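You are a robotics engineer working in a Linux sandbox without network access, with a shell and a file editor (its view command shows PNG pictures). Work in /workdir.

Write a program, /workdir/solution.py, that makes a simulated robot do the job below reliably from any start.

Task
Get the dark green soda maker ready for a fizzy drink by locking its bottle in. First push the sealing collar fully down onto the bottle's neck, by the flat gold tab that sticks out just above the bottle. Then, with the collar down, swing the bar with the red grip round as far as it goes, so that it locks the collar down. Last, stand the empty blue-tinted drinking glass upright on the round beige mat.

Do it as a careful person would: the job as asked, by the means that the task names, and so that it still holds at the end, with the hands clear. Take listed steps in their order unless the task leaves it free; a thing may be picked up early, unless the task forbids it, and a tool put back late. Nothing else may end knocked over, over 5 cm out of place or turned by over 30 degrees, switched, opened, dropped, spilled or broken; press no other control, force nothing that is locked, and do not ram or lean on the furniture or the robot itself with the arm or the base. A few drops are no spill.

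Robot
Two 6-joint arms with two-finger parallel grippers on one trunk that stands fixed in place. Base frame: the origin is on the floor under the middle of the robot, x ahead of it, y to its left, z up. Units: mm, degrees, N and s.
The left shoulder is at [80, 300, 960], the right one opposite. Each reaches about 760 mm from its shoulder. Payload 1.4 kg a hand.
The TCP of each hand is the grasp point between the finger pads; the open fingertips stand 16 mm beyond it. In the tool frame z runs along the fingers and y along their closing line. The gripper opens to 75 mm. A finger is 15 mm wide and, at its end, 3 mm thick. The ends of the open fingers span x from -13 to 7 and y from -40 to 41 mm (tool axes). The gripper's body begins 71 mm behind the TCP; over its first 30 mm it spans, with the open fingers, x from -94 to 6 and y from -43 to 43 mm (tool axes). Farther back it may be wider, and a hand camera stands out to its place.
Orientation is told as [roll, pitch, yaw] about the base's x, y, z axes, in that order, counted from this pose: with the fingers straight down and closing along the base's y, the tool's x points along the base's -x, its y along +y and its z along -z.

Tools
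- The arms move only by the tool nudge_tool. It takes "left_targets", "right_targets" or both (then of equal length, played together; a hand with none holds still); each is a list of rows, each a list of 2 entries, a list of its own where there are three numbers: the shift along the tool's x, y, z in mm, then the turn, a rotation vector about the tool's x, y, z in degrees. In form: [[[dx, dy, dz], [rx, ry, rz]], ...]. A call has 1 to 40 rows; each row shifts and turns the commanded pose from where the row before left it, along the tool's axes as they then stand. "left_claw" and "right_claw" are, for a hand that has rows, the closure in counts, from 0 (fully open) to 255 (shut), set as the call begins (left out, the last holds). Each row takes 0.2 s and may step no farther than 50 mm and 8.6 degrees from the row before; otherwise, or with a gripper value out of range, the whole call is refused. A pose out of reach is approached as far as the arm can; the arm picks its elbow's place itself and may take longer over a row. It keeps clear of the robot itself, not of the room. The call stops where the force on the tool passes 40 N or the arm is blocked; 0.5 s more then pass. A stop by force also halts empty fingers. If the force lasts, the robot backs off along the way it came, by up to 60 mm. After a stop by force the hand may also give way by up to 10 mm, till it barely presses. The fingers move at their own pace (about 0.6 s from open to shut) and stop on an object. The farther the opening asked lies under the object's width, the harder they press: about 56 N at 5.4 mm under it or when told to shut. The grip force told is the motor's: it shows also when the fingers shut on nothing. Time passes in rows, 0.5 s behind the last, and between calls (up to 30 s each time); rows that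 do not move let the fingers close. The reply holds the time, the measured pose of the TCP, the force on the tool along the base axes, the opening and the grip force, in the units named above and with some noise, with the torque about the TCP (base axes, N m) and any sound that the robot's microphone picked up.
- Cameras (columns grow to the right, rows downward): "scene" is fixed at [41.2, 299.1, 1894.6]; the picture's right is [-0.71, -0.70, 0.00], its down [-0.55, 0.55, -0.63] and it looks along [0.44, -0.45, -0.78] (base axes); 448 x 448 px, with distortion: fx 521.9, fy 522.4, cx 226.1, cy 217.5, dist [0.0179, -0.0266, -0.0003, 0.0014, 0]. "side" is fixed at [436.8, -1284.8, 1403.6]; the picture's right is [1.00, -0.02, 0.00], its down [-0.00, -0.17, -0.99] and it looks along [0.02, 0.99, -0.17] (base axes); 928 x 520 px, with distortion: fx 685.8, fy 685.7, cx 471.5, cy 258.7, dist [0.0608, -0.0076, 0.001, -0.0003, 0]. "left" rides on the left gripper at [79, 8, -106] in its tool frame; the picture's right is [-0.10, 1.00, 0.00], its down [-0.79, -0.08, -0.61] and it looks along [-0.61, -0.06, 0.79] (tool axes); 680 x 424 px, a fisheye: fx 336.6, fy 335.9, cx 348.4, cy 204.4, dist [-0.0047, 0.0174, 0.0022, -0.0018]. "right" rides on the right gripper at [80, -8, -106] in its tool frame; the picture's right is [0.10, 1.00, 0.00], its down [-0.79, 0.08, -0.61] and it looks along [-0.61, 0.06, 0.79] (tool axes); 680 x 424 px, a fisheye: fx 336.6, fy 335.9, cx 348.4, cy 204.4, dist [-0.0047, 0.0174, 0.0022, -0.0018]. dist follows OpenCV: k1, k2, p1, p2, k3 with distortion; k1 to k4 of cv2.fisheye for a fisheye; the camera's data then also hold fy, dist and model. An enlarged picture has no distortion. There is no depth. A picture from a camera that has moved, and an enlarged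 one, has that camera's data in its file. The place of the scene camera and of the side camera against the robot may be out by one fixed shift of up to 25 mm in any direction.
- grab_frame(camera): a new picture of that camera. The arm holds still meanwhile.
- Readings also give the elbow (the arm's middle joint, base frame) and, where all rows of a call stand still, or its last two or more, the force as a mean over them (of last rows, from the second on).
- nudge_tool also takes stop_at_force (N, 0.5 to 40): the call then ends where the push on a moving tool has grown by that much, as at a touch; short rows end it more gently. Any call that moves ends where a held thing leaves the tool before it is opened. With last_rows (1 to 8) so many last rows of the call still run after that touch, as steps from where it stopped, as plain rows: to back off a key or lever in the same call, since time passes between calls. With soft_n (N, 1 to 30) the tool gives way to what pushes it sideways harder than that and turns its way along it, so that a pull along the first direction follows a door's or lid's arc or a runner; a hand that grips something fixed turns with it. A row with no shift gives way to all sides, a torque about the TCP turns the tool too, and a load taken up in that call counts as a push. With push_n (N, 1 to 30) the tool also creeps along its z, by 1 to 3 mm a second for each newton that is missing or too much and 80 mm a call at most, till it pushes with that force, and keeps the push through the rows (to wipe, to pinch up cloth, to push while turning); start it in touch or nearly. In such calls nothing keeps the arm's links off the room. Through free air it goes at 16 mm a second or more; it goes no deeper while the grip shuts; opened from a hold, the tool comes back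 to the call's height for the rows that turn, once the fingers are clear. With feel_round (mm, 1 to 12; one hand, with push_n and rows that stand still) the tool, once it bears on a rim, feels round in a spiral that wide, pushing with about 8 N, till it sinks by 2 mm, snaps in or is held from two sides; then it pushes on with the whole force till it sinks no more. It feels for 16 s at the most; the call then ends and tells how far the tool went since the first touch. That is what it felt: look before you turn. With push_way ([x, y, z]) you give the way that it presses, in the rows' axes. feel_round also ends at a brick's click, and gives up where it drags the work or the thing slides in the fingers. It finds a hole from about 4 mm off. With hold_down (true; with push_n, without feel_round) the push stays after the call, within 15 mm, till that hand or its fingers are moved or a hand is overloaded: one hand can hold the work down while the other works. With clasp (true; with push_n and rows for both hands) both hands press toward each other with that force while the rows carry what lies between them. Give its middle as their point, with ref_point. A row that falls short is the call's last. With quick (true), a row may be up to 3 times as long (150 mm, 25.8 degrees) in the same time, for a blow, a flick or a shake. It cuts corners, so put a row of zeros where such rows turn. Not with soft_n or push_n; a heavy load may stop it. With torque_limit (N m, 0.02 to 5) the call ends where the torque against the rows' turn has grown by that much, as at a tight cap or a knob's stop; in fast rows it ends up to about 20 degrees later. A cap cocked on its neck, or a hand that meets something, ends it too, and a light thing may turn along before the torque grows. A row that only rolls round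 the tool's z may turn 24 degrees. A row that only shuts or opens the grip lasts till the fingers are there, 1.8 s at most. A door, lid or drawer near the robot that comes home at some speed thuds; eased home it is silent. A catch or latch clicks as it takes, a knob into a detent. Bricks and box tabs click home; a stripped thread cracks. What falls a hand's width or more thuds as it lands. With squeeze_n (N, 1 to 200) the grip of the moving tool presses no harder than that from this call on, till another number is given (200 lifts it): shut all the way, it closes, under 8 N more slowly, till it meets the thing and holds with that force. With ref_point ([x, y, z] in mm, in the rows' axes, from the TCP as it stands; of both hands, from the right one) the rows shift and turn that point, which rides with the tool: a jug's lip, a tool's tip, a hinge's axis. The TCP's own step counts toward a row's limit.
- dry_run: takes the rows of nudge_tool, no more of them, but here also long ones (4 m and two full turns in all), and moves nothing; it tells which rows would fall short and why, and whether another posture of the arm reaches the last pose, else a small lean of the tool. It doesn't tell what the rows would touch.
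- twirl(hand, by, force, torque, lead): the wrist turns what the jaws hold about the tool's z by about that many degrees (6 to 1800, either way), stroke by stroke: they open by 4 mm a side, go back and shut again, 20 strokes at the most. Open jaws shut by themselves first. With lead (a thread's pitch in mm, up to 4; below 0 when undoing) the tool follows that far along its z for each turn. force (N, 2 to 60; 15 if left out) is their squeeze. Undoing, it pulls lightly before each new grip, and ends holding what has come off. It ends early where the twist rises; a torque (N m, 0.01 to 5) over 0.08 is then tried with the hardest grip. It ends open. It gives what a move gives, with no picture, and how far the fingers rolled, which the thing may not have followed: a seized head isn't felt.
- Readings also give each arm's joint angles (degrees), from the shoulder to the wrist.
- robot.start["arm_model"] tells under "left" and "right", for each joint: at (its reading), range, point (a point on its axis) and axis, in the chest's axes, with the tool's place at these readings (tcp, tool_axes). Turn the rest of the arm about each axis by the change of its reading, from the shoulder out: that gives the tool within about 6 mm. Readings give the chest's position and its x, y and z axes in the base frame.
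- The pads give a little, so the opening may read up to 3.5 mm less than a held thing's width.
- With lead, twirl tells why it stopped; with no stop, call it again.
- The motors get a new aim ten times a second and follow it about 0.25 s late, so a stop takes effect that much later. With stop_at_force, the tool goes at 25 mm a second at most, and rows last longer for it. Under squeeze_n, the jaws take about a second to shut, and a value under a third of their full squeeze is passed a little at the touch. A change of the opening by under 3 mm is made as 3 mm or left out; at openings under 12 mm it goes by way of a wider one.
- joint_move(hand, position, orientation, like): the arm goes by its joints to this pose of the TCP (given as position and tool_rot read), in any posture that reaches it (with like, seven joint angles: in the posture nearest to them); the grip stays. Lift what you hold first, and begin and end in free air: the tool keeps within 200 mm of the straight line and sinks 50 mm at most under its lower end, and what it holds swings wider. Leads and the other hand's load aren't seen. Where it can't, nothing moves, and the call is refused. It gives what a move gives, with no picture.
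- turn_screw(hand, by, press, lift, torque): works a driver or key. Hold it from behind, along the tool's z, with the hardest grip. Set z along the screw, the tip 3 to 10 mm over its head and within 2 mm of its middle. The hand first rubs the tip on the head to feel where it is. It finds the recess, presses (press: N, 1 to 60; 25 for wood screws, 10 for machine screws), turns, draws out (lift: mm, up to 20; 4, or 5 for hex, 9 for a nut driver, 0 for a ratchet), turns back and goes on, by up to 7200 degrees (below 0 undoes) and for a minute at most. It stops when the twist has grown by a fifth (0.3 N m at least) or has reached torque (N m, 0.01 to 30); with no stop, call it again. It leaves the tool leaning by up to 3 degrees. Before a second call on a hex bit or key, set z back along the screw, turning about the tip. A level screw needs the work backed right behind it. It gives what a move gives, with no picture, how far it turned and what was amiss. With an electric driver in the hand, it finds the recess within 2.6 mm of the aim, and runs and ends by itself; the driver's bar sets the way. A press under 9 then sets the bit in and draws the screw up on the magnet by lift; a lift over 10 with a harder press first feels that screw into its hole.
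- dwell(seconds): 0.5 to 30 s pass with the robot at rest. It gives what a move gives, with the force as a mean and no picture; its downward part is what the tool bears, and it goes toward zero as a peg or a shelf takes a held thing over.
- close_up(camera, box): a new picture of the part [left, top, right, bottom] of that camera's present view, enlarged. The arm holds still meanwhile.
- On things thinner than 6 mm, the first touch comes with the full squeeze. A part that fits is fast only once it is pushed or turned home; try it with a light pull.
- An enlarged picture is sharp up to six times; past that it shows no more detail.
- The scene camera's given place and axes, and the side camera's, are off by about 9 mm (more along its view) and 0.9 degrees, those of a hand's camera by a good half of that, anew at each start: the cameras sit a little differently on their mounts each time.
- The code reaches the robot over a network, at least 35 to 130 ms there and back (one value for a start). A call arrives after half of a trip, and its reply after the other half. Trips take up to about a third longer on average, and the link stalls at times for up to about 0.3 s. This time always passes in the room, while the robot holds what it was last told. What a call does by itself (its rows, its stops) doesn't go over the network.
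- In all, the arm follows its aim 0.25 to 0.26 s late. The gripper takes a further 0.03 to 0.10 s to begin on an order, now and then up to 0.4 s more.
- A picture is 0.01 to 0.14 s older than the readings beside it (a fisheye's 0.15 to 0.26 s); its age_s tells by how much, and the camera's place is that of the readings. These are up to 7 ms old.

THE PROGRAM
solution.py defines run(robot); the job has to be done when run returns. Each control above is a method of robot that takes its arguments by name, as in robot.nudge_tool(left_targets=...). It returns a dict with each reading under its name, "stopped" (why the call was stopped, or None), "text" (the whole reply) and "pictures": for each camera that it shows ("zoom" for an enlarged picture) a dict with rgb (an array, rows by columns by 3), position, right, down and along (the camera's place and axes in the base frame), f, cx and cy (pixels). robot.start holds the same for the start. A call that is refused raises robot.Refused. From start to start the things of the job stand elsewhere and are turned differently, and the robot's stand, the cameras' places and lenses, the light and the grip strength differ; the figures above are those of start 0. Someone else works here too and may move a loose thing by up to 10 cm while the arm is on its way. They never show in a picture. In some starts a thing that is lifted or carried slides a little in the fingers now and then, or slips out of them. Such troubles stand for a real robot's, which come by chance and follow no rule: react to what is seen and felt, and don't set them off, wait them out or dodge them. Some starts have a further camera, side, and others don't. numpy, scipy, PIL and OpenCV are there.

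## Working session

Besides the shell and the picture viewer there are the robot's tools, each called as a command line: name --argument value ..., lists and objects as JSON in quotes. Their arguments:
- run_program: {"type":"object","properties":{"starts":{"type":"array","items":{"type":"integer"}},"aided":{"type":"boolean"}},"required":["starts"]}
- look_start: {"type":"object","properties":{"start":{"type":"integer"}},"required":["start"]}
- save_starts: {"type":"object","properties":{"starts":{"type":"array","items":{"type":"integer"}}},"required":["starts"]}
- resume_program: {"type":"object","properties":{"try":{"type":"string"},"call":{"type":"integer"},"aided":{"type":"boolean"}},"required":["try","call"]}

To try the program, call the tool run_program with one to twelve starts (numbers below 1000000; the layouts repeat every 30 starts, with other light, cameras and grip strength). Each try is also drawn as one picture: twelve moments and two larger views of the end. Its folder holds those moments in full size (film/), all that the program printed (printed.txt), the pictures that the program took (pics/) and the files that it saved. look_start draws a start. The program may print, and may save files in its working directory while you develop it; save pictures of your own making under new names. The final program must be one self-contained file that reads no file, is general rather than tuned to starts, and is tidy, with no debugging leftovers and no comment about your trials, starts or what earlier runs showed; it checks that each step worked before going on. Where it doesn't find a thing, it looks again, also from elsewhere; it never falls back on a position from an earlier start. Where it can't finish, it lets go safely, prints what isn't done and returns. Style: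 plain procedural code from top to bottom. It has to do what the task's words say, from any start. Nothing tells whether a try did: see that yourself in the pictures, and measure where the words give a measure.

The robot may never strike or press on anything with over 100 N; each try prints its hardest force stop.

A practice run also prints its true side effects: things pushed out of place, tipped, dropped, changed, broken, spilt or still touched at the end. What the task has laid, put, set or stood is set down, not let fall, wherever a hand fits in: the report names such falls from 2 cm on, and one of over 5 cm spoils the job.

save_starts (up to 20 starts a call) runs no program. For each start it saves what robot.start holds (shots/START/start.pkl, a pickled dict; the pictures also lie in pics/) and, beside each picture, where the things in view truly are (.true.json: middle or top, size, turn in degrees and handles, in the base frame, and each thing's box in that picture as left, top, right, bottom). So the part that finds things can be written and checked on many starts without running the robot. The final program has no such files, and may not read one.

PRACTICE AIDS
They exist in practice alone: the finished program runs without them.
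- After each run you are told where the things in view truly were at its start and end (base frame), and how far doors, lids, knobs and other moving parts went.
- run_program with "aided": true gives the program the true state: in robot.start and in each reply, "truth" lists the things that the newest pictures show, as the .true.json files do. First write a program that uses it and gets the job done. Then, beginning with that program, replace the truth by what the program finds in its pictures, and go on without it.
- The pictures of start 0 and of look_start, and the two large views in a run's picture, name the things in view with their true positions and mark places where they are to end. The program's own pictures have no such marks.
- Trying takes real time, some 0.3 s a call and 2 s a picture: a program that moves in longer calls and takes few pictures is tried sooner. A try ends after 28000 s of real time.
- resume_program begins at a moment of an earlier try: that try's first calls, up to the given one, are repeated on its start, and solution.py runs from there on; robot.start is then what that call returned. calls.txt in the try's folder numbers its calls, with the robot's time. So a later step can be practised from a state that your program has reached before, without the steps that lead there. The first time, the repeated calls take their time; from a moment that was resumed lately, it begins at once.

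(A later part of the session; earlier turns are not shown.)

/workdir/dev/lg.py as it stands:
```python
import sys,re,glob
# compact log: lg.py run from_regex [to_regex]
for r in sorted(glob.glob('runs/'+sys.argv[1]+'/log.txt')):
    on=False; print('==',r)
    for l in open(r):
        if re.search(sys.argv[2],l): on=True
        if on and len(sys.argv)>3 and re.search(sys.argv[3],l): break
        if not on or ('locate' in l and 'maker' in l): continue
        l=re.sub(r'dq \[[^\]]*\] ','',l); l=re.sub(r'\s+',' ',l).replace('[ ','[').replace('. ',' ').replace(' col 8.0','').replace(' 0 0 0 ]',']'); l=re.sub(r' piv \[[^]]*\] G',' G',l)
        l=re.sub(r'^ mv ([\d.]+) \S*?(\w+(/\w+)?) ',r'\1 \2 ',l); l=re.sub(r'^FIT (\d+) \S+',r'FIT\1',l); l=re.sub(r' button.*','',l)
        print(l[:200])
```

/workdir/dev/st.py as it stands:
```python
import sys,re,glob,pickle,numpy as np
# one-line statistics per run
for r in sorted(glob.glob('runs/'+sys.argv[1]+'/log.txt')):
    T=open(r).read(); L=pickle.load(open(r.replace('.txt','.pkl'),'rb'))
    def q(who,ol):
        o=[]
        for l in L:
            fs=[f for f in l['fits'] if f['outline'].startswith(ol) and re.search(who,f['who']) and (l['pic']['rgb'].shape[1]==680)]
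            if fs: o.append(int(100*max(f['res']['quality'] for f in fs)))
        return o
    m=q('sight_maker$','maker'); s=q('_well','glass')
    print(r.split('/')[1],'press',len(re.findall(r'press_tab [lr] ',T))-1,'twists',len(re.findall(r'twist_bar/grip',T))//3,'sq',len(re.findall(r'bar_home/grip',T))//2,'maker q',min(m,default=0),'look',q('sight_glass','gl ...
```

run_program --starts '[9,10,11,12,15,16]' --aided true

```text
start 9: the program ran to its end; ended at 165 s after 115 calls; force stops 0; side effects: none; picture: runs/018_start9/film.png
truly, at the start (base frame, mm): soda maker sealing collar middle [611.0, 100.0, 1187.0], slid to 0.3 (shut 0.0, open 8.0); soda maker lock bar middle [624.0, 41.0, 1194.0], turned to 0.0 degrees (shut 0.0, open 40.0); water glass middle [511.0, 191.0, 988.0], turned -7.0 degrees; round table mat middle [596.0, -64.0, 937.0], turned -6.0 degrees; back ring switch middle [472.0, 335.0, 944.0], turned to -8.0 degrees (shut -8.0, open 8.0); back ring plus button middle [473.0, 367.0, 941.0], slid to -0.0 (shut 0.0, open 2.0); back ring minus button middle [473.0, 427.0, 941.0], slid to -0.0 (shut 0.0, open 2.0); front ring plus button middle [473.0, 517.0, 941.0], slid to -0.0 (shut 0.0, open 2.0); front ring minus button middle [473.0, 577.0, 941.0], slid to -0.0 (shut 0.0, open 2.0); front ring switch middle [472.0, 609.0, 944.0], turned to -8.0 degrees (shut -8.0, open 8.0); soda bottle middle [630.0, 100.0, 1062.0], turned -90.0 degrees; cutlery drawer middle [533.0, 440.0, 756.0], slid to 0.0 (shut 0.0, open 377.0); soda maker middle [673.0, 100.0, 1092.0], turned -90.0 degrees; soda maker gas button middle [640.0, 100.0, 1253.0], slid to -0.0 (shut 0.0, open 2.0)
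truly, at the end (base frame, mm): soda maker sealing collar middle [611.0, 102.0, 1179.0], slid to 8.0 (shut 0.0, open 8.0); soda maker lock bar middle [610.0, 80.0, 1194.0], turned to 40.0 degrees (shut 0.0, open 40.0); water glass middle [599.0, -66.0, 992.0], turned -31.0 degrees; round table mat middle [596.0, -64.0, 937.0], turned -6.0 degrees; back ring switch middle [472.0, 335.0, 944.0], turned to -8.0 degrees (shut -8.0, open 8.0); back ring plus button middle [473.0, 367.0, 941.0], slid to -0.0 (shut 0.0, open 2.0); back ring minus button middle [473.0, 427.0, 941.0], slid to -0.0 (shut 0.0, open 2.0); front ring plus button middle [473.0, 517.0, 941.0], slid to -0.0 (shut 0.0, open 2.0); front ring minus button middle [473.0, 577.0, 941.0], slid to -0.0 (shut 0.0, open 2.0); front ring switch middle [472.0, 609.0, 944.0], turned to -8.0 degrees (shut -8.0, open 8.0); coffee capsule lid middle [709.0, -250.0, 1161.0], turned to -0.0 degrees (shut 0.0, open 92.0); soda bottle middle [630.0, 101.0, 1062.0], turned -91.0 degrees; soda maker gas button middle [640.0, 101.0, 1253.0], slid to -0.0 (shut 0.0, open 2.0)
truly, parts that move: soda maker sealing collar slides from 0 (shut) to 8 (open) mm: 0.3 at the start, 0.3 to 8 on the way, 8 at the end; soda maker lock bar turns from 0 (shut) to 40 (open) degrees: 0 at the start, 0 to 40 on the way, 40 at the end; back ring switch turns from -8 (shut) to 8 (open) degrees: -8 at the start, -8 to -8 on the way, -8 at the end; back ring plus button slides from 0 (shut) to 2 (open) mm: -0 at the start, -0 to -0 on the way, -0 at the end; back ring minus button slides from 0 (shut) to 2 (open) mm: -0 at the start, -0 to -0 on the way, -0 at the end; front ring plus button slides from 0 (shut) to 2 (open) mm: -0 at the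 start, -0 to -0 on the way, -0 at the end; front ring minus button slides from 0 (shut) to 2 (open) mm: -0 at the start, -0 to -0 on the way, -0 at the end; front ring switch turns from -8 (shut) to 8 (open) degrees: -8 at the start, -8 to -8 on the way, -8 at the end
The bottle is locked in and the glass stands on the mat.

start 10: the program ran to its end; ended at 163 s after 109 calls; force stops 0; side effects: none; picture: runs/018_start10/film.png
truly, at the start (base frame, mm): soda maker sealing collar middle [611.0, 100.0, 1187.0], slid to 0.3 (shut 0.0, open 8.0); soda maker lock bar middle [624.0, 41.0, 1194.0], turned to 0.0 degrees (shut 0.0, open 40.0); water glass middle [542.0, 220.0, 988.0], turned 104.0 degrees; round table mat middle [493.0, -125.0, 937.0], turned -13.0 degrees; back ring switch middle [472.0, 335.0, 944.0], turned to -8.0 degrees (shut -8.0, open 8.0); back ring plus button middle [473.0, 367.0, 941.0], slid to -0.0 (shut 0.0, open 2.0); back ring minus button middle [473.0, 427.0, 941.0], slid to -0.0 (shut 0.0, open 2.0); front ring plus button middle [473.0, 517.0, 941.0], slid to -0.0 (shut 0.0, open 2.0); front ring minus button middle [473.0, 577.0, 941.0], slid to -0.0 (shut 0.0, open 2.0); front ring switch middle [472.0, 609.0, 944.0], turned to -8.0 degrees (shut -8.0, open 8.0); soda bottle middle [630.0, 100.0, 1062.0], turned -90.0 degrees; cutlery drawer middle [533.0, 440.0, 756.0], slid to 0.0 (shut 0.0, open 377.0); soda maker middle [673.0, 100.0, 1092.0], turned -90.0 degrees; soda maker gas button middle [640.0, 100.0, 1253.0], slid to -0.0 (shut 0.0, open 2.0)
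truly, at the end (base frame, mm): soda maker sealing collar middle [611.0, 101.0, 1179.0], slid to 8.0 (shut 0.0, open 8.0); soda maker lock bar middle [610.0, 79.0, 1194.0], turned to 40.0 degrees (shut 0.0, open 40.0); water glass middle [495.0, -122.0, 992.0], turned 68.0 degrees; round table mat middle [493.0, -125.0, 937.0], turned -13.0 degrees; back ring switch middle [472.0, 335.0, 944.0], turned to -8.0 degrees (shut -8.0, open 8.0); back ring plus button middle [473.0, 367.0, 941.0], slid to -0.0 (shut 0.0, open 2.0); back ring minus button middle [473.0, 427.0, 941.0], slid to -0.0 (shut 0.0, open 2.0); front ring plus button middle [473.0, 517.0, 941.0], slid to -0.0 (shut 0.0, open 2.0); front ring minus button middle [473.0, 577.0, 941.0], slid to -0.0 (shut 0.0, open 2.0); front ring switch middle [472.0, 609.0, 944.0], turned to -8.0 degrees (shut -8.0, open 8.0); soda bottle middle [630.0, 101.0, 1062.0], turned -90.0 degrees; coffee capsule lid middle [709.0, -250.0, 1161.0], turned to -0.0 degrees (shut 0.0, open 92.0); soda maker gas button middle [640.0, 101.0, 1253.0], slid to -0.0 (shut 0.0, open 2.0)
truly, parts that move: soda maker sealing collar slides from 0 (shut) to 8 (open) mm: 0.3 at the start, 0.3 to 8 on the way, 8 at the end; soda maker lock bar turns from 0 (shut) to 40 (open) degrees: 0 at the start, 0 to 40 on the way, 40 at the end; back ring switch turns from -8 (shut) to 8 (open) degrees: -8 at the start, -8 to -8 on the way, -8 at the end; back ring plus button slides from 0 (shut) to 2 (open) mm: -0 at the start, -0 to -0 on the way, -0 at the end; back ring minus button slides from 0 (shut) to 2 (open) mm: -0 at the start, -0 to -0 on the way, -0 at the end; front ring plus button slides from 0 (shut) to 2 (open) mm: -0 at the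 start, -0 to -0 on the way, -0 at the end; front ring minus button slides from 0 (shut) to 2 (open) mm: -0 at the start, -0 to -0 on the way, -0 at the end; front ring switch turns from -8 (shut) to 8 (open) degrees: -8 at the start, -8 to -8 on the way, -8 at the end
The bottle is locked in and the glass stands on the mat.

start 11: the program ran to its end; ended at 191 s after 127 calls; force stops 0; side effects: none; picture: runs/018_start11/film.png
truly, at the start (base frame, mm): soda maker sealing collar middle [561.0, 150.0, 1187.0], slid to 0.3 (shut 0.0, open 8.0); soda maker lock bar middle [574.0, 91.0, 1194.0], turned to 0.0 degrees (shut 0.0, open 40.0); water glass middle [611.0, 305.0, 988.0], turned -110.0 degrees; round table mat middle [508.0, -27.0, 937.0], turned -82.0 degrees; back ring switch middle [422.0, 385.0, 944.0], turned to -8.0 degrees (shut -8.0, open 8.0); back ring plus button middle [423.0, 417.0, 941.0], slid to -0.0 (shut 0.0, open 2.0); back ring minus button middle [423.0, 477.0, 941.0], slid to -0.0 (shut 0.0, open 2.0); front ring plus button middle [423.0, 567.0, 941.0], slid to -0.0 (shut 0.0, open 2.0); soda bottle middle [580.0, 150.0, 1062.0], turned -90.0 degrees; front ring minus button middle [423.0, 627.0, 941.0], slid to -0.0 (shut 0.0, open 2.0); soda maker middle [623.0, 150.0, 1092.0], turned -90.0 degrees; cutlery drawer middle [483.0, 490.0, 756.0], slid to 0.0 (shut 0.0, open 377.0); front ring switch middle [422.0, 659.0, 944.0], turned to -8.0 degrees (shut -8.0, open 8.0); soda maker gas button middle [590.0, 150.0, 1253.0], slid to -0.0 (shut 0.0, open 2.0)
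truly, at the end (base frame, mm): soda maker sealing collar middle [561.0, 151.0, 1179.0], slid to 8.0 (shut 0.0, open 8.0); soda maker lock bar middle [560.0, 129.0, 1194.0], turned to 40.0 degrees (shut 0.0, open 40.0); water glass middle [505.0, -24.0, 992.0], turned -110.0 degrees; round table mat middle [508.0, -27.0, 937.0], turned -81.0 degrees; back ring switch middle [422.0, 385.0, 944.0], turned to -8.0 degrees (shut -8.0, open 8.0); back ring plus button middle [423.0, 417.0, 941.0], slid to -0.0 (shut 0.0, open 2.0); back ring minus button middle [423.0, 477.0, 941.0], slid to -0.0 (shut 0.0, open 2.0); front ring plus button middle [423.0, 567.0, 941.0], slid to -0.0 (shut 0.0, open 2.0); soda bottle middle [580.0, 151.0, 1062.0], turned -90.0 degrees; soda maker gas button middle [590.0, 151.0, 1254.0], slid to -0.0 (shut 0.0, open 2.0); front ring minus button middle [423.0, 627.0, 941.0], slid to -0.0 (shut 0.0, open 2.0); coffee capsule lid middle [659.0, -200.0, 1161.0], turned to -0.0 degrees (shut 0.0, open 92.0); front ring switch middle [422.0, 659.0, 944.0], turned to -8.0 degrees (shut -8.0, open 8.0); soda maker middle [622.0, 151.0, 1092.0], turned -90.0 degrees
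truly, parts that move: soda maker sealing collar slides from 0 (shut) to 8 (open) mm: 0.3 at the start, 0.3 to 8 on the way, 8 at the end; soda maker lock bar turns from 0 (shut) to 40 (open) degrees: 0 at the start, 0 to 40 on the way, 40 at the end; back ring switch turns from -8 (shut) to 8 (open) degrees: -8 at the start, -8 to -8 on the way, -8 at the end; back ring plus button slides from 0 (shut) to 2 (open) mm: -0 at the start, -0 to -0 on the way, -0 at the end; back ring minus button slides from 0 (shut) to 2 (open) mm: -0 at the start, -0 to -0 on the way, -0 at the end; front ring plus button slides from 0 (shut) to 2 (open) mm: -0 at the start, -0 to -0 on the way, -0 at the end; front ring minus button slides from 0 (shut) to 2 (open) mm: -0 at the start, -0 to -0 on the way, -0 at the end; cutlery drawer slides from 0 (shut) to 377 (open) mm: 0 at the start, 0 to 0 on the way, 0 at the end
The bottle is locked in and the glass stands on the mat.

start 12: the program ran to its end; ended at 206 s after 149 calls; force stops 0; side effects: none; picture: runs/018_start12/film.png
truly, at the start (base frame, mm): soda maker sealing collar middle [561.0, 50.0, 1187.0], slid to 0.3 (shut 0.0, open 8.0); soda maker lock bar middle [574.0, -9.0, 1194.0], turned to 0.0 degrees (shut 0.0, open 40.0); water glass middle [445.0, 230.0, 988.0], turned 119.0 degrees; round table mat middle [464.0, -107.0, 937.0], turned -96.0 degrees; back ring switch middle [422.0, 285.0, 944.0], turned to -8.0 degrees (shut -8.0, open 8.0); back ring plus button middle [423.0, 317.0, 941.0], slid to -0.0 (shut 0.0, open 2.0); back ring minus button middle [423.0, 377.0, 941.0], slid to -0.0 (shut 0.0, open 2.0); front ring plus button middle [423.0, 467.0, 941.0], slid to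 -0.0 (shut 0.0, open 2.0); front ring minus button middle [423.0, 527.0, 941.0], slid to -0.0 (shut 0.0, open 2.0); front ring switch middle [422.0, 559.0, 944.0], turned to -8.0 degrees (shut -8.0, open 8.0); cutlery drawer middle [483.0, 390.0, 756.0], slid to 0.0 (shut 0.0, open 377.0); soda bottle middle [580.0, 50.0, 1062.0], turned -90.0 degrees; soda maker middle [623.0, 50.0, 1092.0], turned -90.0 degrees; soda maker gas button middle [590.0, 50.0, 1253.0], slid to -0.0 (shut 0.0, open 2.0)
truly, at the end (base frame, mm): soda maker sealing collar middle [561.0, 52.0, 1179.0], slid to 8.0 (shut 0.0, open 8.0); soda maker lock bar middle [560.0, 30.0, 1194.0], turned to 40.0 degrees (shut 0.0, open 40.0); water glass middle [462.0, -104.0, 992.0], turned 103.0 degrees; round table mat middle [464.0, -107.0, 937.0], turned -96.0 degrees; back ring plus button middle [423.0, 317.0, 941.0], slid to -0.0 (shut 0.0, open 2.0); back ring switch middle [422.0, 285.0, 944.0], turned to -8.0 degrees (shut -8.0, open 8.0); back ring minus button middle [423.0, 377.0, 941.0], slid to -0.0 (shut 0.0, open 2.0); front ring plus button middle [423.0, 467.0, 941.0], slid to -0.0 (shut 0.0, open 2.0); front ring minus button middle [423.0, 527.0, 941.0], slid to -0.0 (shut 0.0, open 2.0); front ring switch middle [422.0, 559.0, 944.0], turned to -8.0 degrees (shut -8.0, open 8.0); coffee capsule lid middle [659.0, -300.0, 1161.0], turned to -0.0 degrees (shut 0.0, open 92.0); soda bottle middle [580.0, 52.0, 1062.0], turned -91.0 degrees; soda maker gas button middle [590.0, 52.0, 1253.0], slid to -0.0 (shut 0.0, open 2.0); cutlery drawer middle [483.0, 390.0, 756.0], slid to 0.0 (shut 0.0, open 377.0)
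truly, parts that move: soda maker sealing collar slides from 0 (shut) to 8 (open) mm: 0.3 at the start, 0.3 to 8 on the way, 8 at the end; soda maker lock bar turns from 0 (shut) to 40 (open) degrees: 0 at the start, 0 to 40 on the way, 40 at the end; back ring switch turns from -8 (shut) to 8 (open) degrees: -8 at the start, -8 to -8 on the way, -8 at the end; back ring plus button slides from 0 (shut) to 2 (open) mm: -0 at the start, -0 to -0 on the way, -0 at the end; back ring minus button slides from 0 (shut) to 2 (open) mm: -0 at the start, -0 to -0 on the way, -0 at the end; front ring plus button slides from 0 (shut) to 2 (open) mm: -0 at the start, -0 to -0 on the way, -0 at the end; front ring minus button slides from 0 (shut) to 2 (open) mm: -0 at the start, -0 to -0 on the way, -0 at the end; front ring switch turns from -8 (shut) to 8 (open) degrees: -8 at the start, -8 to -8 on the way, -8 at the end
The bottle is locked in and the glass stands on the mat.

start 15: the program ran to its end; ended at 167 s after 120 calls; force stops 0; side effects: none; picture: runs/018_start15/film.png
truly, at the start (base frame, mm): soda maker sealing collar middle [611.0, 100.0, 1187.0], slid to 0.3 (shut 0.0, open 8.0); soda maker lock bar middle [624.0, 41.0, 1194.0], turned to 0.0 degrees (shut 0.0, open 40.0); water glass middle [540.0, 229.0, 988.0], turned -96.0 degrees; round table mat middle [507.0, -138.0, 937.0], turned 25.0 degrees; back ring switch middle [472.0, 335.0, 944.0], turned to -8.0 degrees (shut -8.0, open 8.0); back ring plus button middle [473.0, 367.0, 941.0], slid to -0.0 (shut 0.0, open 2.0); back ring minus button middle [473.0, 427.0, 941.0], slid to -0.0 (shut 0.0, open 2.0); front ring plus button middle [473.0, 517.0, 941.0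], slid to -0.0 (shut 0.0, open 2.0); front ring minus button middle [473.0, 577.0, 941.0], slid to -0.0 (shut 0.0, open 2.0); front ring switch middle [472.0, 609.0, 944.0], turned to -8.0 degrees (shut -8.0, open 8.0); soda bottle middle [630.0, 100.0, 1062.0], turned -90.0 degrees; cutlery drawer middle [533.0, 440.0, 756.0], slid to 0.0 (shut 0.0, open 377.0); soda maker middle [673.0, 100.0, 1092.0], turned -90.0 degrees; soda maker gas button middle [640.0, 100.0, 1253.0], slid to -0.0 (shut 0.0, open 2.0)
truly, at the end (base frame, mm): soda maker sealing collar middle [611.0, 101.0, 1179.0], slid to 8.0 (shut 0.0, open 8.0); soda maker lock bar middle [610.0, 79.0, 1194.0], turned to 40.0 degrees (shut 0.0, open 40.0); water glass middle [514.0, -142.0, 992.0], turned -126.0 degrees; round table mat middle [507.0, -138.0, 937.0], turned 25.0 degrees; back ring switch middle [472.0, 335.0, 944.0], turned to -8.0 degrees (shut -8.0, open 8.0); back ring minus button middle [473.0, 427.0, 941.0], slid to -0.0 (shut 0.0, open 2.0); front ring plus button middle [473.0, 517.0, 941.0], slid to -0.0 (shut 0.0, open 2.0); front ring switch middle [472.0, 609.0, 944.0], turned to -8.0 degrees (shut -8.0, open 8.0); soda bottle middle [630.0, 101.0, 1062.0], turned -90.0 degrees; coffee capsule lid middle [709.0, -250.0, 1161.0], turned to -0.0 degrees (shut 0.0, open 92.0); soda maker gas button middle [640.0, 100.0, 1254.0], slid to -0.0 (shut 0.0, open 2.0)
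truly, parts that move: soda maker sealing collar slides from 0 (shut) to 8 (open) mm: 0.3 at the start, 0.3 to 8 on the way, 8 at the end; soda maker lock bar turns from 0 (shut) to 40 (open) degrees: 0 at the start, 0 to 40 on the way, 40 at the end; back ring switch turns from -8 (shut) to 8 (open) degrees: -8 at the start, -8 to -8 on the way, -8 at the end; back ring plus button slides from 0 (shut) to 2 (open) mm: -0 at the start, -0 to -0 on the way, -0 at the end; back ring minus button slides from 0 (shut) to 2 (open) mm: -0 at the start, -0 to -0 on the way, -0 at the end; front ring plus button slides from 0 (shut) to 2 (open) mm: -0 at the start, -0 to -0 on the way, -0 at the end; front ring minus button slides from 0 (shut) to 2 (open) mm: -0 at the start, -0 to -0 on the way, -0 at the end; front ring switch turns from -8 (shut) to 8 (open) degrees: -8 at the start, -8 to -8 on the way, -8 at the end
The bottle is locked in and the glass stands on the mat.

start 16: the program ran to its end; ended at 165 s after 114 calls; force stops 0; side effects: none; picture: runs/018_start16/film.png
truly, at the start (base frame, mm): soda maker sealing collar middle [611.0, 0.0, 1187.0], slid to 0.3 (shut 0.0, open 8.0); soda maker lock bar middle [624.0, -59.0, 1194.0], turned to 0.0 degrees (shut 0.0, open 40.0); water glass middle [569.0, 165.0, 988.0], turned 67.0 degrees; round table mat middle [482.0, -163.0, 937.0], turned 172.0 degrees; back ring minus button middle [473.0, 327.0, 941.0], slid to -0.0 (shut 0.0, open 2.0); back ring plus button middle [473.0, 267.0, 941.0], slid to -0.0 (shut 0.0, open 2.0); back ring switch middle [472.0, 235.0, 944.0], turned to -8.0 degrees (shut -8.0, open 8.0); front ring plus button middle [473.0, 417.0, 941.0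], slid to -0.0 (shut 0.0, open 2.0); front ring minus button middle [473.0, 477.0, 941.0], slid to -0.0 (shut 0.0, open 2.0); front ring switch middle [472.0, 509.0, 944.0], turned to -8.0 degrees (shut -8.0, open 8.0); cutlery drawer middle [533.0, 340.0, 756.0], slid to 0.0 (shut 0.0, open 377.0); soda bottle middle [630.0, 0.0, 1062.0], turned -90.0 degrees
truly, at the end (base frame, mm): soda maker sealing collar middle [611.0, 0.0, 1179.0], slid to 8.0 (shut 0.0, open 8.0); soda maker lock bar middle [610.0, -22.0, 1194.0], turned to 40.0 degrees (shut 0.0, open 40.0); water glass middle [476.0, -168.0, 992.0], turned 33.0 degrees; round table mat middle [482.0, -163.0, 937.0], turned 172.0 degrees; back ring minus button middle [473.0, 327.0, 941.0], slid to -0.0 (shut 0.0, open 2.0); back ring plus button middle [473.0, 267.0, 941.0], slid to -0.0 (shut 0.0, open 2.0); front ring plus button middle [473.0, 417.0, 941.0], slid to -0.0 (shut 0.0, open 2.0); back ring switch middle [472.0, 235.0, 944.0], turned to -8.0 degrees (shut -8.0, open 8.0); front ring minus button middle [473.0, 477.0, 941.0], slid to -0.0 (shut 0.0, open 2.0); front ring switch middle [472.0, 509.0, 944.0], turned to -8.0 degrees (shut -8.0, open 8.0); coffee capsule lid middle [709.0, -350.0, 1161.0], turned to -0.0 degrees (shut 0.0, open 92.0)
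truly, parts that move: soda maker sealing collar slides from 0 (shut) to 8 (open) mm: 0.3 at the start, 0.3 to 8 on the way, 8 at the end; soda maker lock bar turns from 0 (shut) to 40 (open) degrees: 0 at the start, 0 to 40 on the way, 40 at the end; back ring minus button slides from 0 (shut) to 2 (open) mm: -0 at the start, -0 to -0 on the way, -0 at the end; back ring plus button slides from 0 (shut) to 2 (open) mm: -0 at the start, -0 to -0 on the way, -0 at the end; back ring switch turns from -8 (shut) to 8 (open) degrees: -8 at the start, -8 to -8 on the way, -8 at the end; front ring plus button slides from 0 (shut) to 2 (open) mm: -0 at the start, -0 to -0 on the way, -0 at the end; front ring minus button slides from 0 (shut) to 2 (open) mm: -0 at the start, -0 to -0 on the way, -0 at the end; front ring switch turns from -8 (shut) to 8 (open) degrees: -8 at the start, -8 to -8 on the way, -8 at the end
The bottle is locked in and the glass stands on the mat.
```

```bash
cd /workdir && python3 dev/st.py '018*'; python3 dev/lg.py 018_start12 'sight_glass' | cut -c1-170 | head -90
```

```text
018_start10 press 2 twists 1 sq 1 maker q 74 look [91, 95] take [85, 88] held 58 7 mat [77, 100] byhand 0 stops 1
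018_start11 press 6 twists 1 sq 1 maker q 68 look [97, 96, 89] take [22, 87, 85] held 79 10 mat [61, 100] byhand 0 stops 1
018_start12 press 1 twists 1 sq 1 maker q 76 look [100, 94, 95, 92, 93] take [15, 75, 87, 82, 88, 77, 80] held 82 8 mat [72, 100] byhand 0 stops 1
018_start15 press 5 twists 1 sq 1 maker q 64 look [92, 93] take [84, 80] held 66 8 mat [58, 100] byhand 0 stops 1
018_start16 press 4 twists 1 sq 1 maker q 68 look [96, 95] take [84, 84] held 80 7 mat [69, 100] byhand 0 stops 1
018_start9 press 7 twists 1 sq 1 maker q 64 look [91, 88] take [82, 81] held 82 8 mat [66, 100] byhand 0 stops 1
== runs/018_start12/log.txt
107.3 sight_glass/travel l [323.5 248.8 1096 ] F [2 -1 3] w 74.9 G [445 230.] t0 z935.0 
FIT24 glass [454.7 234.2 930.8 -4.1 -0 4.9] q 1.00 rim 100/100 bottom 100/100 walls 100/100 
110.0 take_glass/travel l [374.2 242.2 997.8] F [3 0 1] w 74.9 G [417 139.] t0 z935.0 
FIT25 glass [448.8 220.9 936 -4 0.9 1.3] q 0.16 rim 14/100 bottom 0/100 walls 33/100 
111.8 back_out/slide l [340.7 245.3 1015.3] F [1 1 -2] w 74.9 G [417 139.] t0 z935.0 
114.0 sight_glass/travel l [325.7 254.2 1092.5] F [-2 -1 -3] w 74.9 G [417 139.] t0 z935.0 
FIT26 glass [459.9 213.9 945.6 -0.2 3.2 6.8] q 0.10 rim 6/100 bottom 0/100 walls 29/100 
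FIT26 glass [430.2 140.9 930.6 -4.2 -0.2 5.5] q 0.95 rim 91/91 bottom 100/100 walls 79/100 
117.2 take_glass/travel l [354.6 169.4 997.3] F [3 -1 2] w 74.9 G [417 139.] t0 z935.0 
FIT27 glass [429.1 142.7 934.6 -3.7 0.7 5.5] q 0.75 rim 64/100 bottom 91/100 walls 79/100 
118.8 take_glass/slide l [380.3 162.2 997.3] F [-3 0 -2] w 74.9 G [417 139.] t0 z935.0 
119.8 slide/settle l [385.5 160.9 1003 ] F [-3 0 -1] w 74.9 G [417 139.] t0 z935.0 
FIT28 glass [427.4 140.4 934.4 -4.1 0.9 5] q 0.88 rim 83/100 bottom 95/100 walls 87/100 
120.8 take_glass/slide l [388.6 156.6 998.3] F [-2 1 -1] w 74.9 G [417 139.] t0 z935.0 
121.8 slide/settle l [392.1 154.9 1001.4] F [-3 1 -2] w 74.9 G [417 139.] t0 z935.0 
124.0 take_glass/slide l [422.7 140 998.2] F [-3 2 -2] w 74.9 G [417 139.] t0 z935.0 
125.0 slide/settle l [428.2 139.3 1003.1] F [-2 1 -1] w 74.9 G [417 139.] t0 z935.0 
127.1 take_glass/grip l [428.1 138.9 1003.2] F [-1 -1 1] w 68.0 G [417 140.] t0 z935.0 
129.1 move_glass/slide l [418.6 142.7 1024.4] F [0 1 -4] w 68.0 G [408 145.] t1 z955.0 
130.1 slide/settle l [419.7 141.9 1033.7] F [3 -1 -2] w 70.2 G [412 142.] t6 z933.0 
FIT29 glass [418.2 142.3 962.9 -3.9 1.8 5] q 0.88 rim 35/47 bottom 79/83 walls 58/58 
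FIT29 glass [418.1 142.3 962.8 -3.9 1.8 5] q 0.88 rim 35/47 bottom 75/79 walls 58/58 
131.2 set_down/slide l [418.5 141.2 1035 ] F [-2 1 -2] w 69.8 G [411 142.] t4 z935.0 
132.7 set_down/slide l [416.9 141.8 1033.3] F [0 1 0] w 69.8 G [409 142.] t4 z934.0 
133.7 set_down/let_go l [416.7 141.4 1033.3] F [2 0 1] w 69.8 G [409 142.] t4 z934.0 
135.1 let_go/grip l [416.7 141.4 1033.3] F [3 -1 2] w 74.9 G [412 140.] t0 z935.0 
137.8 back_out/slide l [354.6 169.4 1077.1] F [0 0 -3] w 74.9 G [412 140.] t0 z935.0 
139.8 sight_glass/travel l [299.3 192.8 1093 ] F [-1 1 -4] w 74.9 G [412 140.] t0 z935.0 
FIT30 glass [424.4 143.5 931.2 -3.9 0.9 5.7] q 0.96 rim 100/100 bottom 100/100 walls 83/100 
142.5 take_glass/travel l [348.2 171.4 998.7] F [2 -1 2] w 74.9 G [412 140.] t0 z935.0 
FIT31 glass [423.3 142.7 933.8 -4.2 1.4 5.5] q 0.82 rim 72/100 bottom 95/100 walls 87/100 
144.2 take_glass/slide l [374 161.8 997.3] F [-3 1 -1] w 74.9 G [412 140.] t0 z935.0 
145.2 slide/settle l [379.5 160.9 1002.7] F [-3 1 -1] w 74.9 G [412 140.] t0 z935.0 
FIT32 glass [421.9 140.8 934.5 -4.4 1.2 4.9] q 0.88 rim 85/100 bottom 95/100 walls 83/95 
146.3 take_glass/slide l [382.4 155.5 998.3] F [-3 2 -1] w 74.9 G [412 140.] t0 z935.0 
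147.3 slide/settle l [386.9 154.8 1001.3] F [-3 1 -2] w 74.9 G [412 140.] t0 z935.0 
149.5 take_glass/slide l [416.7 140.5 998.1] F [-3 1 -2] w 74.9 G [412 140.] t0 z935.0 
150.4 slide/settle l [422.2 139.7 1003.7] F [0 -1 0] w 74.9 G [412 140.] t0 z935.0 
152.8 take_glass/grip l [422.3 139.5 1003.8] F [-2 0 0] w 68.0 G [412 140.] t0 z935.0 
155.3 move_glass/slide l [413.6 141.7 1028.7] F [0 1 -4] w 69.8 G [406 143.] t1 z935.0 
FIT33 glass [414.6 139.8 956.4 -5.7 4 4.9] q 0.34 rim 12/62 bottom 16/87 walls 50/54 
FIT33 glass [414.8 140.5 934.5 -4.3 2.1 4.9] q 0.95 rim 52/58 bottom 50/50 walls 83/83 
156.5 set_down/slide l [412.8 140 1031.6] F [-1 2 -3] w 69.8 G [405 141.] t1 z938.0 
157.9 set_down/slide l [409.2 141.2 1027.8] F [-1 1 -2] w 69.8 G [401 142.] t0 z935.0 
158.8 set_down/let_go l [408.9 140.7 1027.8] F [2 1 1] w 69.8 G [401 142.] t0 z935.0 
160.0 let_go/grip l [408.5 139.5 1027.5] F [2 1 1] w 74.9 G [401 142.] t0 z935.0 
162.8 back_out/slide l [348 167 1072.3] F [0 0 -2] w 74.9 G [400 143.] t0 z935.0 
164.8 sight_glass/travel l [293.1 191.9 1093.9] F [0 0 0] w 74.9 G [400 143.] t0 z935.0 
FIT34 glass [412.2 147.2 931.2 -3.8 1 5.5] q 0.93 rim 100/100 bottom 100/100 walls 70/100 
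167.5 take_glass/travel l [337 174 998.2] F [3 -2 3] w 74.9 G [400 143.] t0 z935.0 
FIT35 glass [411.5 147.9 933.1 -3.8 1.3 5.7] q 0.77 rim 64/100 bottom 91/100 walls 87/100 
169.1 take_glass/slide l [361.9 165.8 995.5] F [-3 1 -1] w 74.9 G [400 143.] t0 z935.0 
170.1 slide/settle l [368.1 166.7 1002.3] F [-3 0 -1] w 74.9 G [400 143.] t0 z935.0 
FIT36 glass [410.1 144.6 934 -4.2 1.3 4.8] q 0.81 rim 77/100 bottom 95/100 walls 66/91 
171.3 take_glass/slide l [370.7 158.9 997.6] F [-2 1 -1] w 74.9 G [400 143.] t0 z935.0 
172.3 slide/settle l [374.9 158.8 1001.8] F [-3 1 -2] w 74.9 G [400 143.] t0 z935.0 
174.5 take_glass/slide l [404.8 144.7 996.9] F [-3 1 -1] w 74.9 G [400 143.] t0 z935.0 
175.4 slide/settle l [410.9 142.7 1003.7] F [-3 1 -3] w 74.9 G [400 143.] t0 z935.0 
177.4 take_glass/grip l [411.3 142.8 1004 ] F [-3 0 0] w 68.8 G [400 144.] t0 z935.0 
179.4 move_glass/slide l [401.9 146.1 1026 ] F [0 0 -5] w 68.8 G [391 148.] t1 z956.0 
180.3 slide/settle l [401.6 146.7 1032.3] F [1 0 -4] w 68.8 G [390 148.] t0 z962.0 
FIT37 glass [399 147.4 962.6 -3.8 1 4.7] q 0.92 rim 31/39 bottom 83/83 walls 58/58 
FIT37 glass [399.1 147.4 962.6 -3.8 0.9 4.7] q 0.92 rim 31/39 bottom 83/83 walls 58/58 
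182.7 bring_to_goal/carry l [419.7 17.2 1031.5] F [-4 4 -4] w 68.8 G [409 22.] t1 z961.0 
FIT38 glass [417.2 18.8 962.5 -3.8 1 4.7] q 0.90 rim 31/37 bottom 79/83 walls 54/58 
FIT38 glass [423.9 10.4 950.7 -0.9 7.3 4.8] q 0.62 rim 25/64 bottom 54/79 walls 66/66 
184.0 bring_to_goal/carry l [426.3 -22.1 1032.9] F [-4 4 -4] w 68.8 G [415 -17.] t0 z962.0 
FIT39 glass [423.8 -19.4 964.3 -3.4 0.7 4.8] q 0.82 rim 25/35 bottom 66/83 walls 58/58 
FIT39 glass [423.8 -19.3 964.4 -3.4 0.6 4.8] q 0.82 rim 25/35 bottom 66/83 walls 58/58 
185.3 bring_to_goal/carry l [432.7 -60.2 1032.9] F [-4 4 -4] w 68.8 G [423 -54.] t0 z962.0 
FIT40 glass [430.9 -58 963.5 -3.3 2.6 4.7] q 0.85 rim 29/37 bottom 70/83 walls 54/58 
FIT40 glass [433.9 -60.4 931.1 -2.6 1.3 4.7] q 0.52 rim 20/60 bottom 8/20 walls 70/91 
186.8 bring_to_goal/check_mat l [431.2 -61.3 1043.3] F [-3 4 -4] w 68.8 G [420 -55.] t5 z968.0 
FIT41 mat_o [472.1 -109.1 936.2 -3.2 3.7 5.4] q 0.72 mat 36/37 
188.3 bring_to_goal/check_mat l [432.3 -63.8 1024.2] F [7 -7 2] w 68.8 G [421 -58.] t2 z951.0 
189.6 bring_to_goal/carry l [452.3 -85.2 1032.4] F [-1 2 -4] w 68.8 G [442 -79.] t0 z960.0 
FIT42 glass [449.6 -83.7 962.7 -3.3 2.6 4.7] q 0.87 rim 31/39 bottom 70/83 walls 58/58 
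FIT42 glass [454.8 -88 931.9 -3.3 1 4.7] q 0.50 rim 18/62 bottom 8/29 walls 75/87 
191.4 bring_to_goal/carry l [472.1 -109.9 1034.4] F [-4 5 -5] w 68.8 G [463 -103.] t0 z962.0 
FIT43 glass [469.1 -105.7 960.6 2.3 7.3 4.7] q 0.87 rim 39/54 bottom 70/75 walls 66/66 
FIT43 glass [479.5 -116.2 932.5 -0.8 2.3 4.7] q 0.50 rim 20/66 bottom 4/41 walls 87/91 
193.3 set_down/slide l [472.9 -110.4 1015.6] F [0 -2 -1] w 68.8 G [463 -104.] t0 z944.0 
194.8 set_down/slide l [471.7 -110.5 1011.5] F [0 1 1] w 68.8 G [462 -104.] t0 z940.0 
195.8 set_down/let_go l [471.7 -110.5 1012 ] F [4 -4 2] w 68.8 G [462 -104.] t0 z940.0 
197.2 let_go/grip l [471.7 -110.5 1011.7] F [1 -1 1] w 74.9 G [462 -104.] t0 z940.0 
199.9 back_out/slide l [426.1 -63.7 1056.1] F [2 -3 0] w 74.9 G [462 -104.] t0 z940.0 
202.1 sight_glass/travel l [378.6 -18.8 1093.9] F [-6 5 -6] w 74.9 G [462 -104.] t0 z940.0 
FIT44 glass [473.9 -104.8 937.6 -2.6 2.2 5.3] q 0.94 rim 95/100 bottom 91/100 walls 91/100 
FIT45 mat_o [472.4 -105.9 935.2 -2.8 2.5 5] q 1.00 mat 76/76 
```

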